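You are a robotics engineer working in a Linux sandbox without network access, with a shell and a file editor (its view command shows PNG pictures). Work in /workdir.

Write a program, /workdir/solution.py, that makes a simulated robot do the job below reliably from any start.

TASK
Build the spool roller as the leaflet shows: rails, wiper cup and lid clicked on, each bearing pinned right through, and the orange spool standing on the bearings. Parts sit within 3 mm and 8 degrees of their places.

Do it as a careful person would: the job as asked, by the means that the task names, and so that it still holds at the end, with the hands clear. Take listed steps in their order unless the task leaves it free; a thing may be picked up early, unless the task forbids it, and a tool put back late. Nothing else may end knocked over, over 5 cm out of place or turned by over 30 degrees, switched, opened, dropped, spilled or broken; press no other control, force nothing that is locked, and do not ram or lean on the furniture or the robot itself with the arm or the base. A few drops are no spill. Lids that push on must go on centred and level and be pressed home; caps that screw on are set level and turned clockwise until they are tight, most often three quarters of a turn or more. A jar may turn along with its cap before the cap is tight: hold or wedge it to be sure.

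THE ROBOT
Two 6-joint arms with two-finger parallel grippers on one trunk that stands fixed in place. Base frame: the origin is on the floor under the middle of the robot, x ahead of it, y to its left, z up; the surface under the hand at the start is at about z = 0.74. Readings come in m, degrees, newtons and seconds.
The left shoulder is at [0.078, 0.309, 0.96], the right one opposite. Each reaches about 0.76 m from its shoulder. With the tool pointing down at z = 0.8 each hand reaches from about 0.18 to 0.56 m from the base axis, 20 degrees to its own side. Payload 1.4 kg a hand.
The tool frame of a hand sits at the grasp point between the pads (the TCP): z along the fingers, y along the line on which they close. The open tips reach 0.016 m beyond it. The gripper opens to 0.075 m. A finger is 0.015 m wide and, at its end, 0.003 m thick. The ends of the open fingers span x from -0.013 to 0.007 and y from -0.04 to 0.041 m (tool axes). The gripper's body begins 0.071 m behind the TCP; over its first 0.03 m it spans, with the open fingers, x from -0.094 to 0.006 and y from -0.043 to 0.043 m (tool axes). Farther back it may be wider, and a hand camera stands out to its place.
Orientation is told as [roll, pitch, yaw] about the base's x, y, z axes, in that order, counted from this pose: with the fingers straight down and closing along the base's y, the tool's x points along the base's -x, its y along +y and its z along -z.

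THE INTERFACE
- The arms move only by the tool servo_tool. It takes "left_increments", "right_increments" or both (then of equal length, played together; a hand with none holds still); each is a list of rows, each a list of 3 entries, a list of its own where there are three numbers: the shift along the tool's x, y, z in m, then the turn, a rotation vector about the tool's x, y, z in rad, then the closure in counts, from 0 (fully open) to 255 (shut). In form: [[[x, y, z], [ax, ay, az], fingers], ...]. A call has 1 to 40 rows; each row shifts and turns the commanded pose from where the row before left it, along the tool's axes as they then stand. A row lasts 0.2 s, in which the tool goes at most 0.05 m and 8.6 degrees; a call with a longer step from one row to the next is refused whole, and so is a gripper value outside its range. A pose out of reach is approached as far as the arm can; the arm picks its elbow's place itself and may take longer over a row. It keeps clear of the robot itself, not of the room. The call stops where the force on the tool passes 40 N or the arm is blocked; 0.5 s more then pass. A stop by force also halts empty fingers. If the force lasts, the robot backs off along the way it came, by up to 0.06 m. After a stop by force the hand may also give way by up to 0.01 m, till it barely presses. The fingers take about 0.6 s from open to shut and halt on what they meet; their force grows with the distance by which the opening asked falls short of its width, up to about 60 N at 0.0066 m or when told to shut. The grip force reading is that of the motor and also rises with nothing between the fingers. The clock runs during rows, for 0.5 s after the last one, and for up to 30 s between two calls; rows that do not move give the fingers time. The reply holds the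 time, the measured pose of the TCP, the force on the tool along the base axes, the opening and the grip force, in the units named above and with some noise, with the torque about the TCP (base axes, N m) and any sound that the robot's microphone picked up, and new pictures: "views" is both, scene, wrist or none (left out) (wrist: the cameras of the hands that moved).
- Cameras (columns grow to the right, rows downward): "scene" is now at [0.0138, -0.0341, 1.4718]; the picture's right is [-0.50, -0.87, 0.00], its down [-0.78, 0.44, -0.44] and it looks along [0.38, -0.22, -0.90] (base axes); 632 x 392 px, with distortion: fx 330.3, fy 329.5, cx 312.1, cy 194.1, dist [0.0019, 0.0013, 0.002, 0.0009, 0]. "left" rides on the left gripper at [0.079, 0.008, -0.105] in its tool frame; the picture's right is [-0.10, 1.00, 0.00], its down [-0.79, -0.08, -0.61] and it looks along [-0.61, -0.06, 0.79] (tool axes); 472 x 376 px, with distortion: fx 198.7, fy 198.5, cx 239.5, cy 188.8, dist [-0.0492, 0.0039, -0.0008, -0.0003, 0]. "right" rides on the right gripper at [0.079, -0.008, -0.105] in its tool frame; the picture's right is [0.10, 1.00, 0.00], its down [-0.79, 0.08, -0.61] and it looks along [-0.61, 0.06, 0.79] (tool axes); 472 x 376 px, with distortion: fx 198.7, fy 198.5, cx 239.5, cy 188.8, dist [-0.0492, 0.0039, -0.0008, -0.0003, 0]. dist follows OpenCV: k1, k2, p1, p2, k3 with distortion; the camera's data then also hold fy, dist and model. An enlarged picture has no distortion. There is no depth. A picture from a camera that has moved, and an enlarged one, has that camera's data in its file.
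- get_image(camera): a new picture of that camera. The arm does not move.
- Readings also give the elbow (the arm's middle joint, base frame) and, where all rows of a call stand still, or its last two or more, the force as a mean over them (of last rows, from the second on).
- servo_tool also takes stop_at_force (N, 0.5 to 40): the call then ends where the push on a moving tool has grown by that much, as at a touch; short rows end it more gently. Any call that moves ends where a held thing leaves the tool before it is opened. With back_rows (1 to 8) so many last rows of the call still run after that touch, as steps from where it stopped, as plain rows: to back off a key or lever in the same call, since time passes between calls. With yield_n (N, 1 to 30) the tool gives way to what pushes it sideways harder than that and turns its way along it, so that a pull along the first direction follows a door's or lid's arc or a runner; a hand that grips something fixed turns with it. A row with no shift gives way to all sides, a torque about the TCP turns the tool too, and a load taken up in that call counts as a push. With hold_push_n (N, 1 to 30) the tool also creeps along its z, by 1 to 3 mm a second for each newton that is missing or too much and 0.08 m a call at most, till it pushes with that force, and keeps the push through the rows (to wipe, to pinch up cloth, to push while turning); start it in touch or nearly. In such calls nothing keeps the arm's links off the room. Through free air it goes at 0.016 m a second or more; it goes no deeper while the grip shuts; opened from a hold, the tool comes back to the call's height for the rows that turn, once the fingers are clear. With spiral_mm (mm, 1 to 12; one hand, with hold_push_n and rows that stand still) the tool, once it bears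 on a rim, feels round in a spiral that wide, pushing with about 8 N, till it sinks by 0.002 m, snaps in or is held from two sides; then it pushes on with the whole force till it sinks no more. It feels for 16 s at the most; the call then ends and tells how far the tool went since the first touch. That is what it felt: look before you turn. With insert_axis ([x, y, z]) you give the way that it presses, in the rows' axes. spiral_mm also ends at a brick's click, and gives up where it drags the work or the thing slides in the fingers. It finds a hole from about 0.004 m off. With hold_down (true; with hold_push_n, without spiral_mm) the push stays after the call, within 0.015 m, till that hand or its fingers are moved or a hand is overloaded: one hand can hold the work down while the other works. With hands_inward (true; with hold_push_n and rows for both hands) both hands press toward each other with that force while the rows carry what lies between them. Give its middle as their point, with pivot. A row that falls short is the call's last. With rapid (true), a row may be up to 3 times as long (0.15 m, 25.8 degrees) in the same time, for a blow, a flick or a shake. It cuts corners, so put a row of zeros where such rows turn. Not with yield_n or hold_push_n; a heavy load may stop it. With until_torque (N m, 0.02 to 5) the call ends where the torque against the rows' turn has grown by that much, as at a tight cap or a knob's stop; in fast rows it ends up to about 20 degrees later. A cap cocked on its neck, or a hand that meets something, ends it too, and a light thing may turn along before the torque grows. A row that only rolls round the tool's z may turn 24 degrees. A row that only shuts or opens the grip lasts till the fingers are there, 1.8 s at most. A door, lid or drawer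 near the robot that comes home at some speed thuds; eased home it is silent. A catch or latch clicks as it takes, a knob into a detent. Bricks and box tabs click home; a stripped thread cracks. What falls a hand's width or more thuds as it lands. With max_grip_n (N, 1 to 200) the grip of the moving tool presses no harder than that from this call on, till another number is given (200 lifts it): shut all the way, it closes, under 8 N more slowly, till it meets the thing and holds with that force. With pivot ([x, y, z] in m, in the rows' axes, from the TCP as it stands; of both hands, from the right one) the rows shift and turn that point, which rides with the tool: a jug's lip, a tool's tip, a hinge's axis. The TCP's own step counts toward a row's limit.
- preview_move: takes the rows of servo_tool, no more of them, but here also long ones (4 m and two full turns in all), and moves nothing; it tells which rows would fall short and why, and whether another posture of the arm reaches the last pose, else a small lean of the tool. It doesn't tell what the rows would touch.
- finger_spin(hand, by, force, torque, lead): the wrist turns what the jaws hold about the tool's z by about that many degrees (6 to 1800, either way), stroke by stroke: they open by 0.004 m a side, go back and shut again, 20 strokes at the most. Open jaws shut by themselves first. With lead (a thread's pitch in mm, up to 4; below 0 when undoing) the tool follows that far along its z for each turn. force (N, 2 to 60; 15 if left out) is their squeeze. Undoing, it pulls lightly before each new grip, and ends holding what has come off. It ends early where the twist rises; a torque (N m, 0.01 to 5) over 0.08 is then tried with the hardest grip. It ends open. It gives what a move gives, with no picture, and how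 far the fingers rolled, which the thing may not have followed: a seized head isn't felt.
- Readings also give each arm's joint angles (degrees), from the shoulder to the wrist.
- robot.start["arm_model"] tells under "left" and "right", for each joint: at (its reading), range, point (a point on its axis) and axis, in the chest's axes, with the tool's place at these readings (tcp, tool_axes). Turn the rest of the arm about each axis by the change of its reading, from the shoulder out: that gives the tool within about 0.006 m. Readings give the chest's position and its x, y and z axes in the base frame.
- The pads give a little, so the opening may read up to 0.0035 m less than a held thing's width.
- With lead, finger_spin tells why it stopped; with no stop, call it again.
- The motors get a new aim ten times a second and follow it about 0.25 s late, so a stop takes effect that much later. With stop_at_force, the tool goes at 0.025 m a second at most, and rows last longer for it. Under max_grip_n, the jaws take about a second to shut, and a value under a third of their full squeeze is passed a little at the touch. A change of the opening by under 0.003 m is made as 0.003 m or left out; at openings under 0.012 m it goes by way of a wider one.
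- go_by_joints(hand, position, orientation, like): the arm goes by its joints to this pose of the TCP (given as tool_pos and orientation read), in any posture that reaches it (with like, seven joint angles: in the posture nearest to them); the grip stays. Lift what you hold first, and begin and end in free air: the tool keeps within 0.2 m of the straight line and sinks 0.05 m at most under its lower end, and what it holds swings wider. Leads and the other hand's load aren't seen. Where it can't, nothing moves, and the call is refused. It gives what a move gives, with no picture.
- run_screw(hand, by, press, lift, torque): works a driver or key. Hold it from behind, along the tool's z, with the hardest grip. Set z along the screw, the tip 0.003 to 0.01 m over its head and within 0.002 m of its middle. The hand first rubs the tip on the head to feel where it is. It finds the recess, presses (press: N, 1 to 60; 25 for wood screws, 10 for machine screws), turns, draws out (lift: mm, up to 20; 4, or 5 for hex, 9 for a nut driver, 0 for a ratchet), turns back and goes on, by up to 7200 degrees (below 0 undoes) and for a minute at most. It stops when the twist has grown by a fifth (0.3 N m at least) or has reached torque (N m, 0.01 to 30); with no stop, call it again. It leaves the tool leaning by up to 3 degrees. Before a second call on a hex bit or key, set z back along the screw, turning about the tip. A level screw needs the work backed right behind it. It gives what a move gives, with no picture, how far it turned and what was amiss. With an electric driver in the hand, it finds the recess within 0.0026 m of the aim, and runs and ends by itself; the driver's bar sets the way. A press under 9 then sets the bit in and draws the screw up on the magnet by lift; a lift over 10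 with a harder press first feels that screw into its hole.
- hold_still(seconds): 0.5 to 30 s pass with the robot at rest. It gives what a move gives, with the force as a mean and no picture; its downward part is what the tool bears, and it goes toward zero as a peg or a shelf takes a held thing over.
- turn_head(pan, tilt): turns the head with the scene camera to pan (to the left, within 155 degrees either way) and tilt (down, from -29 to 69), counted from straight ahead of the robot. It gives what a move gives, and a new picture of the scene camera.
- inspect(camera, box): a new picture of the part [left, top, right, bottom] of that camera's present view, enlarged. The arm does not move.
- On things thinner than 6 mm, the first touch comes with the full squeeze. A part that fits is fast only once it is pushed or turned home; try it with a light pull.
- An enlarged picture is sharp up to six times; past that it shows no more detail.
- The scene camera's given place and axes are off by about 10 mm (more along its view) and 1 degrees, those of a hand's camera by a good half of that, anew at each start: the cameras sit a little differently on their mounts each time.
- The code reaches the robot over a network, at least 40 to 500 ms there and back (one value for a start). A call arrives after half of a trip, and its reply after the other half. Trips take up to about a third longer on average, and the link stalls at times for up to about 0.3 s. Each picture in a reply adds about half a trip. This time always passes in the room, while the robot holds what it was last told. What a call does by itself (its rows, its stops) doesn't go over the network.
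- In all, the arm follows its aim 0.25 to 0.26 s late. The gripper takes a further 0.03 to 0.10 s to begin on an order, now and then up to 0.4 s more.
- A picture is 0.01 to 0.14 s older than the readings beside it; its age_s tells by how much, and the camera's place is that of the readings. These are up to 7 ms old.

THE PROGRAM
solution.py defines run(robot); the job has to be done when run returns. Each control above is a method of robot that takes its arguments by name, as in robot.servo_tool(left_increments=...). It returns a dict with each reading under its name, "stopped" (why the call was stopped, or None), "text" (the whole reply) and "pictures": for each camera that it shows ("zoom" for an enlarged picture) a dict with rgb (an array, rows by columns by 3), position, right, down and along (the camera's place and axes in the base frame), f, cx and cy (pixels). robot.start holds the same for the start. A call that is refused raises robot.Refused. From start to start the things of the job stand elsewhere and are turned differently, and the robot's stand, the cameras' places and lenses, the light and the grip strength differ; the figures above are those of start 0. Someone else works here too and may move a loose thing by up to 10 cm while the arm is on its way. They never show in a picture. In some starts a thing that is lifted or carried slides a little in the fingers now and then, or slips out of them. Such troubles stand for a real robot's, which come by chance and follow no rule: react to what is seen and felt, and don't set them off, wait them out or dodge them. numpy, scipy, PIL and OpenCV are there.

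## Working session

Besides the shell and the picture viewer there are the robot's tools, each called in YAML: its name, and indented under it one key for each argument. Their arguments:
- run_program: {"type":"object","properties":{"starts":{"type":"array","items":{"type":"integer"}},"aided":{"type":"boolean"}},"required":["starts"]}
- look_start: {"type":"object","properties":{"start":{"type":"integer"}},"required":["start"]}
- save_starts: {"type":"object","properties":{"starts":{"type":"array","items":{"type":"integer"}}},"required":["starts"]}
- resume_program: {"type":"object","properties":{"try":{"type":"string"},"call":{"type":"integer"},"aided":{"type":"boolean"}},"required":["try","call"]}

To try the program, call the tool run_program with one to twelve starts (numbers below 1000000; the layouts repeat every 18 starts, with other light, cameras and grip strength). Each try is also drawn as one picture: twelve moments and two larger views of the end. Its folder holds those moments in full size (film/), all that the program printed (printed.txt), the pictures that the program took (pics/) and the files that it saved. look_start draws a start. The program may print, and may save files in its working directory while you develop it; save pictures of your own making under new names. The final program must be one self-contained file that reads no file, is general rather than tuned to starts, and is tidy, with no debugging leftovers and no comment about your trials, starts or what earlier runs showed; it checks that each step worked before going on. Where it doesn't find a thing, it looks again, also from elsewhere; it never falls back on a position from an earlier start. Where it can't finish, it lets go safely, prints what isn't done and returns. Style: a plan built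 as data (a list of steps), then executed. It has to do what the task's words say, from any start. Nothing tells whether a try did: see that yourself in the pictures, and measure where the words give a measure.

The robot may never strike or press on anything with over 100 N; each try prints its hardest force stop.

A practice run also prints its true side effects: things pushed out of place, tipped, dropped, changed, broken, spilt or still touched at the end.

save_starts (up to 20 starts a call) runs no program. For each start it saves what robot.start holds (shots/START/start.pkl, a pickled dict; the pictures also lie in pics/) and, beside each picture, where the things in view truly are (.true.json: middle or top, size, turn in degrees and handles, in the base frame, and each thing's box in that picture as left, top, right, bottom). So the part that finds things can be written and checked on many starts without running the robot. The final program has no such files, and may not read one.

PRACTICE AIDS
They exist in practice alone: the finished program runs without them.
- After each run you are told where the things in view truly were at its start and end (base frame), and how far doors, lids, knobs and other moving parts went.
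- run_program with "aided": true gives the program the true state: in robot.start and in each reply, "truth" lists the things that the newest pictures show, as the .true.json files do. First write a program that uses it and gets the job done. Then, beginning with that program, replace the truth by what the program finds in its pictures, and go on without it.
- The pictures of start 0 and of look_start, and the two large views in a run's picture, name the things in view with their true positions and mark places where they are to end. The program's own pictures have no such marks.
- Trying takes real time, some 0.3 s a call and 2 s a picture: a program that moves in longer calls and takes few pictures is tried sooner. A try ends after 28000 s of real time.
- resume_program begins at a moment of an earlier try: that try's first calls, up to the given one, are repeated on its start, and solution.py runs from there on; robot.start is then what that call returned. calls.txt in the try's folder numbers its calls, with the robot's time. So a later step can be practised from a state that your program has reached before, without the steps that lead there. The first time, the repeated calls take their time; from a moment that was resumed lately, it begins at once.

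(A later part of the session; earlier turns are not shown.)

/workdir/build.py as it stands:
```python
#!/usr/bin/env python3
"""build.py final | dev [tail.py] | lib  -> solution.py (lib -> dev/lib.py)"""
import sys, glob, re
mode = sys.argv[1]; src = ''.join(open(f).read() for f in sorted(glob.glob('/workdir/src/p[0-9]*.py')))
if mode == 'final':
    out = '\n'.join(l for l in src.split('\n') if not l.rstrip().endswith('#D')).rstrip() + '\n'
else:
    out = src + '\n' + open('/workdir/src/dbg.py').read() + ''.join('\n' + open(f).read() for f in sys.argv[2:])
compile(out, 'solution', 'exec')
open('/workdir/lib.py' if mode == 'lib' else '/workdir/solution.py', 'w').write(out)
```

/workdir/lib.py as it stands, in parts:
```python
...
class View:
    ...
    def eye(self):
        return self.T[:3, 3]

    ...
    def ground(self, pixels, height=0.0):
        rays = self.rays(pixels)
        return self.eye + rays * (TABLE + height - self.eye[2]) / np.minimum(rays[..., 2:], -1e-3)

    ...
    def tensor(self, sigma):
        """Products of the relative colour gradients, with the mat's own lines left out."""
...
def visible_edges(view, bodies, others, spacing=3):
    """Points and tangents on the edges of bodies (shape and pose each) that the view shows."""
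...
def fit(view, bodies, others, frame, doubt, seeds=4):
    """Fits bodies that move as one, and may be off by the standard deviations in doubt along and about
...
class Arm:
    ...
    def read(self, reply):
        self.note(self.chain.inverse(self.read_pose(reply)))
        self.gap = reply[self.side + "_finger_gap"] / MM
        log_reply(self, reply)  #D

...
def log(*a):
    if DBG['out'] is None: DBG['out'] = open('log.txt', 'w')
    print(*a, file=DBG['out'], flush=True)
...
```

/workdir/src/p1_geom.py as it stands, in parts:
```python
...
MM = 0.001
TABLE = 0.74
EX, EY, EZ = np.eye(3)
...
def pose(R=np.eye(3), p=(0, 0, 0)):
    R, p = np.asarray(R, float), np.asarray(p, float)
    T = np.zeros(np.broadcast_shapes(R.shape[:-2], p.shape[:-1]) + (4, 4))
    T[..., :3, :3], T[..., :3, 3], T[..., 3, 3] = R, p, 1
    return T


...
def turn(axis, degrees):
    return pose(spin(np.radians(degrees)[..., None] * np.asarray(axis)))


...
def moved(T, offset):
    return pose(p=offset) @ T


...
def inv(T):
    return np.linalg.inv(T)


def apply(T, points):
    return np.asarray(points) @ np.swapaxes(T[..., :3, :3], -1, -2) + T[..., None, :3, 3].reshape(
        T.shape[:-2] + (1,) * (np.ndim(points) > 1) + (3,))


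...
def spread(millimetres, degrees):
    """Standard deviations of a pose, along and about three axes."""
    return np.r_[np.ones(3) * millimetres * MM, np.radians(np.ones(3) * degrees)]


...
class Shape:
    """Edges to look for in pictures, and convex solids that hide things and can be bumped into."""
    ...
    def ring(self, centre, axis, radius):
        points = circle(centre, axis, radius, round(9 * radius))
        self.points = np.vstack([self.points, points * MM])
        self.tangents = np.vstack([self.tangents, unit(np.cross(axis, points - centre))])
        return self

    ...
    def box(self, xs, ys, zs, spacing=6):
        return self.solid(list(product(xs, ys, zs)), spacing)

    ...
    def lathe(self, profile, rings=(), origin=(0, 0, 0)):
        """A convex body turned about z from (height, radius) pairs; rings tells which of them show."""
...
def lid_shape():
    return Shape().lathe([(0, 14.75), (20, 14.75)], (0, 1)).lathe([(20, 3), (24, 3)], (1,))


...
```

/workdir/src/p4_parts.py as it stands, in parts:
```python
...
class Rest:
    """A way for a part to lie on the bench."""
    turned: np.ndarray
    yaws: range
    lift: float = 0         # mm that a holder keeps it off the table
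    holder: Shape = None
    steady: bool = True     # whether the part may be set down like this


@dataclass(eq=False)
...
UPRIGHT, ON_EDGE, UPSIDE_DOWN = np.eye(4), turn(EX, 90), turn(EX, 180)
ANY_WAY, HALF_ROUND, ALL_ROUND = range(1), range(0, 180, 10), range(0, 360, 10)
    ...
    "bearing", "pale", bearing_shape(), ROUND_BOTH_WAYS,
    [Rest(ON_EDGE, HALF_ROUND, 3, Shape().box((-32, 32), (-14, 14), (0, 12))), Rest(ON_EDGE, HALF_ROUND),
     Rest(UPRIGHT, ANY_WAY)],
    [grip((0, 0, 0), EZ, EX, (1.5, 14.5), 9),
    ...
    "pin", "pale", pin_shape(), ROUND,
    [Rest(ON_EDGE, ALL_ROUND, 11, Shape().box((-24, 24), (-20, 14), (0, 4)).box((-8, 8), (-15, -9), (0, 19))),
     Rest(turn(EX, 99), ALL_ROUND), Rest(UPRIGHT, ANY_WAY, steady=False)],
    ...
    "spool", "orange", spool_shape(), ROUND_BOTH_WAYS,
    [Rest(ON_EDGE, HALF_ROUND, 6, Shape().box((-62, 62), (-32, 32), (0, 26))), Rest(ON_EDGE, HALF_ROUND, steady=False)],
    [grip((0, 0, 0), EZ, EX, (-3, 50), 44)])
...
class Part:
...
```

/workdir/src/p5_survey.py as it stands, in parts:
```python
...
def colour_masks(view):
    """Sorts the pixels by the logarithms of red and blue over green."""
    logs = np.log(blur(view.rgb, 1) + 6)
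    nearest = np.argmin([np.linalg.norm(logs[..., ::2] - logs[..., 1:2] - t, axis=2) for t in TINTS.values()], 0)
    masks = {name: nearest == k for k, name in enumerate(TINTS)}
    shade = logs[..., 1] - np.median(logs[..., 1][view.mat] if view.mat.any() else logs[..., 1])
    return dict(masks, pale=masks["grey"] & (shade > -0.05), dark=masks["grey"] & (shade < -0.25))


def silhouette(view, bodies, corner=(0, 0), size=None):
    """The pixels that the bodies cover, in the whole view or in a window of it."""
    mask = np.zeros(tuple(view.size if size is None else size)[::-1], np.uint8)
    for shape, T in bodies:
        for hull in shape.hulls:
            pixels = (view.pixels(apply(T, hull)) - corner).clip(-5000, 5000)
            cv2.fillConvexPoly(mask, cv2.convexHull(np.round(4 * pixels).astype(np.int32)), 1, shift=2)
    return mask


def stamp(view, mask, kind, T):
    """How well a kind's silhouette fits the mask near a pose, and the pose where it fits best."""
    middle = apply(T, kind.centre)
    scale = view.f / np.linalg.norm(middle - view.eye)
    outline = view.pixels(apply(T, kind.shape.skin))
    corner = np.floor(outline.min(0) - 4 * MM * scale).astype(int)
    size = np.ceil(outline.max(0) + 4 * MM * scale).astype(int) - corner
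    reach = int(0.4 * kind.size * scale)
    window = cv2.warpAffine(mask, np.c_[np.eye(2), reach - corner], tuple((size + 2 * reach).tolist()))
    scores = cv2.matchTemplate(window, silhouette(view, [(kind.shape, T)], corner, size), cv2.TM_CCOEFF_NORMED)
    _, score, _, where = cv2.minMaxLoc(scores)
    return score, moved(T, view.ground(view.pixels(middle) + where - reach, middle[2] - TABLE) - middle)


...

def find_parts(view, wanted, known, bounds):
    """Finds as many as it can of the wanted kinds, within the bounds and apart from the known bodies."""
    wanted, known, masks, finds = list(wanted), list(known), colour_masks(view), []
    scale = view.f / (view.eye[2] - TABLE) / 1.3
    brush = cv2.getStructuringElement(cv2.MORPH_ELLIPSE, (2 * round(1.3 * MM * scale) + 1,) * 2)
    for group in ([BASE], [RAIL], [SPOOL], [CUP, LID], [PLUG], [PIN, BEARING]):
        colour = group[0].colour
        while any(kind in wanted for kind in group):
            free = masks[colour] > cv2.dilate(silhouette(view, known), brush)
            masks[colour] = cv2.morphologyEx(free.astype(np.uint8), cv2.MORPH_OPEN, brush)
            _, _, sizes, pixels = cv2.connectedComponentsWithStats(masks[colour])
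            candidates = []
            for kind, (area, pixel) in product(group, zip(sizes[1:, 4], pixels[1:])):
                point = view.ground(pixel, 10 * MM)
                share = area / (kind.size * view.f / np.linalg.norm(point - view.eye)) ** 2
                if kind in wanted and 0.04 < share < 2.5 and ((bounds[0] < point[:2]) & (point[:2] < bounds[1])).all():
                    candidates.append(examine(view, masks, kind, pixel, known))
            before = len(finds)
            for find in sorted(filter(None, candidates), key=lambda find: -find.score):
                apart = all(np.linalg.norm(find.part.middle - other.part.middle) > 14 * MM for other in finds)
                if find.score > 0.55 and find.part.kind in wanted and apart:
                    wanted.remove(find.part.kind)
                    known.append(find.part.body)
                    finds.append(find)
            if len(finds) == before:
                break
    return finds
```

View /tmp/m2.png

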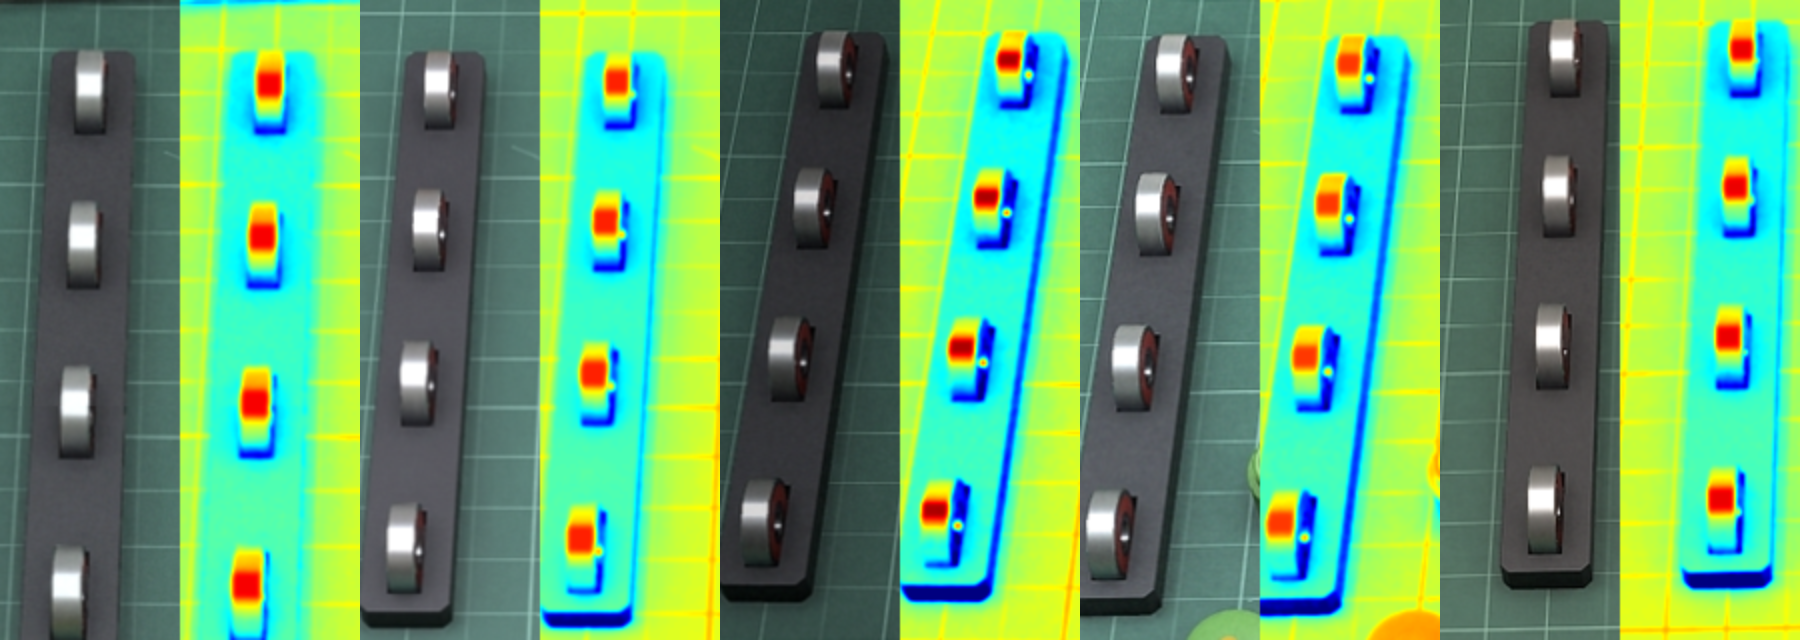

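```bash
cd /workdir && python3 - <<'E'
s=open('src/p5_survey.py').read()
a=s.index('def stamp('); b=s.index('def find_parts(')
s=s[:a]+'''def stamp(view, mask, kind, T, lit_above):
    """How well a kind's silhouette fits the mask near a pose, and the pose where it fits best."""
    middle = apply(T, kind.centre)
    scale = view.f / np.linalg.norm(middle - view.eye)
    hulls = [points[points[:, 2] > TABLE + lit_above * MM] for points in (apply(T, h) for h in kind.shape.hulls)]
    outline = view.pixels(np.vstack(hulls))
    corner = np.floor(outline.min(0) - 4 * MM * scale).astype(int)
    size = np.ceil(outline.max(0) + 4 * MM * scale).astype(int) - corner
    reach = int(0.4 * kind.size * scale)
    window = cv2.warpAffine(mask, np.c_[np.eye(2), reach - corner], tuple((size + 2 * reach).tolist()))
    scores = cv2.matchTemplate(window, filled(view, hulls, corner, size), cv2.TM_CCOEFF_NORMED)
    _, score, _, where = cv2.minMaxLoc(scores)
    return score, moved(T, view.ground(view.pixels(middle) + where - reach, middle[2] - TABLE) - middle)


def explained(view, body):
    """The share of the picture's edges within a body's silhouette that are the body's own."""
    near = np.zeros(view.size[::-1], np.uint8)
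    near[tuple(np.round(view.pixels(visible_edges(view, [body], [], 1)[0])).astype(int).T[::-1])] = 1
    inside = cv2.erode(silhouette(view, [body]), np.ones((3, 3))) > 0
    strength = (np.sqrt(view.tensor(1)[inside][:, ::2].sum(1)) - 0.12).clip(0, 0.3)
    return (strength @ cv2.dilate(near, np.ones((4, 4)))[inside] + 1) / (strength.sum() + 1)


@dataclass
class Find:
    score: float
    part: Part
    holders: list


def examine(view, masks, kind, pixel, others):
    """The best reading of the patch around a pixel as a part of the given kind, or None."""
    finds = []
    for rest in kind.rests:
        resting = kind.resting(rest)
        foot = view.ground(pixel, apply(resting, kind.centre)[2]) * (1, 1, 0) + TABLE * EZ
        score, T = max((stamp(view, masks[kind.colour], kind, moved(turn(EZ, yaw) @ resting, foot), rest.lit_above)
                        for yaw in rest.yaws), key=lambda found: found[0])
        holders = [(rest.holder, T @ inv(resting))] if rest.holder else []
        if holders:
            around = silhouette(view, holders) > silhouette(view, [(kind.shape, T)])
            score *= 1.25 * (masks["dark"][around].sum() > 0.25 * around.sum())
        finds.append(Find(score - 0.15 * (not rest.steady), Part(kind, T), holders))
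    best = max(find.score for find in finds)
    finds = [find for find in finds if find.score > max(0.4, best - 0.2)]
    for find in finds:
        found = fit(view, [find.part.body], others + find.holders, pose(p=find.part.middle),
                    spread((2.5, 2.5, 0.2), (0.2, 0.2, 6)), seeds=2)
        find.part.pose = found.change @ find.part.pose
        log("    ", kind.name, find.part.middle / MM, "stamp %.2f match %.2f expl %.2f" % (find.score, found.match, explained(view, find.part.body) if found.count >= 20 else 0))  #D
        find.holders = [(shape, found.change @ T) for shape, T in find.holders]
        find.score = (find.score + 2 * found.match + explained(view, find.part.body)) / 4 if found.count >= 20 else 0
    return max(finds, key=lambda find: find.score, default=None)


'''+s[b:]
a=s.index('def silhouette('); b=s.index('def stamp(')
s=s[:a]+'''def filled(view, hulls, corner, size):
    """The pixels that convex hulls cover in a window of the view."""
    mask = np.zeros(tuple(size)[::-1], np.uint8)
    for hull in hulls:
        pixels = (view.pixels(hull) - corner).clip(-5000, 5000)
        cv2.fillConvexPoly(mask, cv2.convexHull(np.round(4 * pixels).astype(np.int32)), 1, shift=2)
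    return mask


def silhouette(view, bodies):
    return filled(view, [apply(T, hull) for shape, T in bodies for hull in shape.hulls], (0, 0), view.size)


'''+s[b:]
s=s.replace('dark=masks["grey"] & (shade < -0.25))','dark=~view.mat & (shade < -0.25) | (shade < -0.9))')
open('src/p5_survey.py','w').write(s)
s=open('src/p4_parts.py').read()
s=s.replace("    steady: bool = True     # whether the part may be set down like this\n","    steady: bool = True     # whether the part may be set down like this\n    lit_above: float = -1   # mm over the table from where it shows its colour\n")
s=s.replace("""Shape().box((-32, 32), (-14, 14), (0, 12))), Rest(ON_EDGE, HALF_ROUND),
     Rest(UPRIGHT, ANY_WAY)]""","""Shape().box((-32, 32), (-14, 14), (0, 12)), lit_above=27),
     Rest(ON_EDGE, HALF_ROUND, lit_above=24), Rest(UPRIGHT, ANY_WAY)]""")
s=s.replace("Shape().box((-24, 24), (-20, 14), (0, 4)).box((-8, 8), (-15, -9), (0, 19))","Shape().box((-24, 24), (-17, 14), (0, 4)).box((-8, 8), (-11, -6), (0, 19))")
s=s.replace("Shape().box((-62, 62), (-32, 32), (0, 26))","Shape().box((-53, 53), (-28, 28), (0, 26))")
open('src/p4_parts.py','w').write(s)
s=open('src/p1_geom.py').read()
s=s.replace("return Shape().lathe([(0, 14.75), (20, 14.75)], (0, 1)).lathe([(20, 3), (24, 3)], (1,))","return Shape().lathe([(0, 14.75), (20, 14.75)], (0, 1)).lathe([(20, 3), (24, 3)], (1,)).ring((0, 0, 0), EZ, 12.3)")
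open('src/p1_geom.py','w').write(s)
E
python3 build.py lib && python3 dev/t_find.py;  python3 dev/t_find.py 5 4 >/dev/null; grep -E "cup|lid|bear" log.txt
```

```text
0 15 1+9s bas 0.83 0|rai 0.91 0|rai 0.82 0|spo 0.80 1h|lid 0.86 0|cup 0.79 0|plu 0.68 1|pin 0.81 0h|bea 0.81 1h|pin 0.80 0h|pin 0.80 0h|bea 0.79 1h|bea 0.77 2h|bea 0.76 3h|pin 0.76 0h
1 15 1+9s bas 0.88 0|rai 0.87 0|rai 0.86 0|spo 0.81 1h|lid 0.85 1|cup 0.78 1|plu 0.68 1|pin 0.78 1h|pin 0.77 1h|pin 0.76 1h|pin 0.75 1h|bea 0.72 2h|bea 0.70 1h|bea 0.70 1h|bea 0.66 0h
2 15 1+9s bas 0.88 0|rai 0.84 1|rai 0.83 1|spo 0.82 1h|lid 0.86 0|cup 0.85 1|plu 0.76 1|pin 0.77 0h|bea 0.75 1h|pin 0.75 0h|pin 0.73 0h|pin 0.73 0h|bea 0.72 1h|bea 0.72 2h|bea 0.72 1h
3 15 1+9s bas 0.88 0|rai 0.85 0|rai 0.79 1|spo 0.82 1h|lid 0.88 1|cup 0.79 0|plu 0.62 0|pin 0.81 0h|pin 0.79 1h|pin 0.76 0h|pin 0.74 0h|bea 0.74 1h|bea 0.72 4h|bea 0.70 2h|bea 0.68 4h
4 15 1+8s bas 0.89 0|rai 0.89 1|rai 0.88 0|spo 0.83 1h|lid 0.89 1|cup 0.84 0|plu 0.71 1|pin 0.78 0h|pin 0.78 0h|pin 0.78 0h|bea 0.76 1h|bea 0.76 2h|bea 0.75 1h|bea 0.73 1h|pin 0.72 1h
5 15 1+10s bas 0.89 0|rai 0.84 1|rai 0.82 0|spo 0.83 1h|cup 0.80 0|lid 0.75 0|plu 0.72 0|pin 0.82 0h|pin 0.82 0h|pin 0.80 0h|pin 0.79 0h|bea 0.72 2h|bea 0.70 1h|bea 0.69 3|bea 0.67 2h
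6 15 1+8s bas 0.85 0|rai 0.91 1|rai 0.82 0|spo 0.81 1h|lid 0.89 0|cup 0.77 0|plu 0.74 0|bea 0.84 1h|bea 0.82 1h|bea 0.80 2h|pin 0.78 0h|pin 0.77 0h|pin 0.77 0h|pin 0.76 0h|bea 0.74 2h
7 15 1+7s bas 0.88 0|rai 0.93 1|rai 0.86 0|spo 0.81 1h|lid 0.90 1|cup 0.85 0|plu 0.66 1|bea 0.82 1h|pin 0.81 0h|pin 0.81 0h|bea 0.79 1h|bea 0.79 1h|bea 0.77 2h|pin 0.76 1h|pin 0.76 0h
8 15 1+9s bas 0.90 0|rai 0.91 1|rai 0.81 1|spo 0.83 1h|lid 0.88 1|cup 0.78 0|plu 0.72 0|pin 0.83 0h|pin 0.81 0h|pin 0.80 0h|pin 0.79 0h|bea 0.76 1h|bea 0.75 1h|bea 0.73 1h|bea 0.70 1h
9 15 1+10s bas 0.90 0|rai 0.89 0|rai 0.82 0|spo 0.81 1h|lid 0.87 1|cup 0.80 0|plu 0.68 0|pin 0.81 0h|pin 0.79 0h|pin 0.79 0h|pin 0.77 0h|bea 0.77 2h|bea 0.75 1h|bea 0.72 1h|bea 0.71 1h
10 15 1+8s bas 0.86 0|rai 0.94 1|rai 0.84 1|spo 0.83 1h|lid 0.88 1|cup 0.85 0|plu 0.74 0|pin 0.78 0h|bea 0.76 1h|pin 0.75 0h|bea 0.73 2h|pin 0.73 0h|pin 0.72 0h|bea 0.71 2h|bea 0.69 2h
11 15 1+10s bas 0.87 0|rai 0.89 1|rai 0.86 0|spo 0.82 1h|cup 0.84 0|lid 0.73 0|plu 0.70 1|pin 0.80 0h|pin 0.79 0h|pin 0.79 0h|pin 0.76 0h|bea 0.72 1h|bea 0.68 2h|bea 0.67 1h|bea 0.65 1h
     cup [233.46 195.89 754.  ] stamp 0.84 match 0.78 expl 0.82
     cup [232.24 194.63 754.75] stamp 0.78 match 0.35 expl 0.40
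     cup [231.8  194.19 754.  ] stamp 0.67 match 0.82 expl 0.28
     cup [195.63 -69.93 754.  ] stamp 0.77 match 0.39 expl 0.54
     cup [195.74 -70.34 754.75] stamp 0.78 match 0.19 expl 0.23
     cup [194.09 -69.3  754.  ] stamp 0.61 match 0.62 expl 0.48
     lid [233.7  196.05 752.  ] stamp 0.84 match 0.72 expl 0.27
     lid [234.17 196.48 754.75] stamp 0.73 match 0.48 expl 0.32
     lid [232.78 195.11 752.  ] stamp 0.69 match 0.78 expl 0.54
     lid [196.03 -70.07 752.  ] stamp 0.78 match 0.69 expl 0.85
     lid [200.3  -71.13 754.75] stamp 0.81 match 0.31 expl 0.45
     lid [195.05 -69.68 752.  ] stamp 0.62 match 0.60 expl 0.53
     bearing [477.48 130.38 758.  ] stamp 1.02 match 0.52 expl 0.59
     bearing [479.69 129.62 755.  ] stamp 0.83 match 0.63 expl 0.66
     bearing [441.33 202.23 757.99] stamp 0.88 match 0.35 expl 0.82
     bearing [444.31 192.44 755.  ] stamp 0.72 match 0.39 expl 0.84
     bearing [412.74 129.01 758.  ] stamp 1.00 match 0.61 expl 0.66
     bearing [415.24 129.59 755.  ] stamp 0.80 match 0.64 expl 0.67
     bearing [394.   206.71 758.  ] stamp 0.85 match 0.36 expl 0.81
     bearing [395.66 207.54 755.  ] stamp 0.68 match 0.33 expl 0.82
     bearing [348.26 129.01 758.  ] stamp 0.95 match 0.55 expl 0.66
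     bearing [350.99 129.64 754.99] stamp 0.76 match 0.61 expl 0.68
     bearing [347.63 190.54 758.  ] stamp 0.85 match 0.46 expl 0.79
     bearing [349.05 191.46 755.  ] stamp 0.68 match 0.39 expl 0.80
     bearing [301.47 192.72 755.  ] stamp 0.69 match 0.42 expl 0.79
     bearing [308.99 204.03 744.49] stamp 0.50 match 0.27 expl 0.81
     bearing [285.94 128.76 757.99] stamp 0.91 match 0.60 expl 0.68
     bearing [286.89 129.41 754.99] stamp 0.73 match 0.63 expl 0.68
     cup [393.47 247.12 754.  ] stamp 0.94 match 0.81 expl 0.81
     cup [393.12 246.09 754.75] stamp 0.89 match 0.57 expl 0.33
     cup [390.38 244.99 754.  ] stamp 0.79 match 0.87 expl 0.31
     cup [383.63  -4.46 754.  ] stamp 0.89 match 0.48 expl 0.65
     cup [382.08  -3.86 754.74] stamp 0.82 match 0.59 expl 0.30
     cup [380.39  -4.43 753.99] stamp 0.72 match 0.75 expl 0.60
     lid [393.77 247.33 752.  ] stamp 0.95 match 0.76 expl 0.34
     lid [392.59 245.87 754.74] stamp 0.89 match 0.50 expl 0.34
     lid [392.02 246.11 752.  ] stamp 0.80 match 0.76 expl 0.53
     lid [384.39  -4.5  752.  ] stamp 0.91 match 0.87 expl 0.92
     lid [383.84  -4.16 754.75] stamp 0.85 match 0.42 expl 0.35
     lid [382.38  -4.47 752.  ] stamp 0.75 match 0.75 expl 0.69
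     bearing [627.65 193.1  758.  ] stamp 1.06 match 0.64 expl 0.67
     bearing [589.33 270.03 758.  ] stamp 0.88 match 0.41 expl 0.82
     bearing [592.15 270.54 755.  ] stamp 0.71 match 0.36 expl 0.83
     bearing [562.76 192.85 758.01] stamp 1.00 match 0.69 expl 0.66
     bearing [542.6  254.14 758.  ] stamp 0.87 match 0.43 expl 0.83
     bearing [544.77 255.17 755.  ] stamp 0.71 match 0.39 expl 0.84
     bearing [494.47 268.64 758.  ] stamp 0.88 match 0.37 expl 0.80
     bearing [496.59 269.85 755.  ] stamp 0.70 match 0.33 expl 0.82
     bearing [498.53 192.75 758.  ] stamp 0.95 match 0.70 expl 0.68
     bearing [500.6  193.59 755.  ] stamp 0.77 match 0.63 expl 0.68
     bearing [448.53 271.08 755.  ] stamp 0.69 match 0.38 expl 0.81
     bearing [435.03 192.82 757.99] stamp 0.92 match 0.64 expl 0.73
     bearing [437.11 193.92 754.99] stamp 0.74 match 0.62 expl 0.72
```

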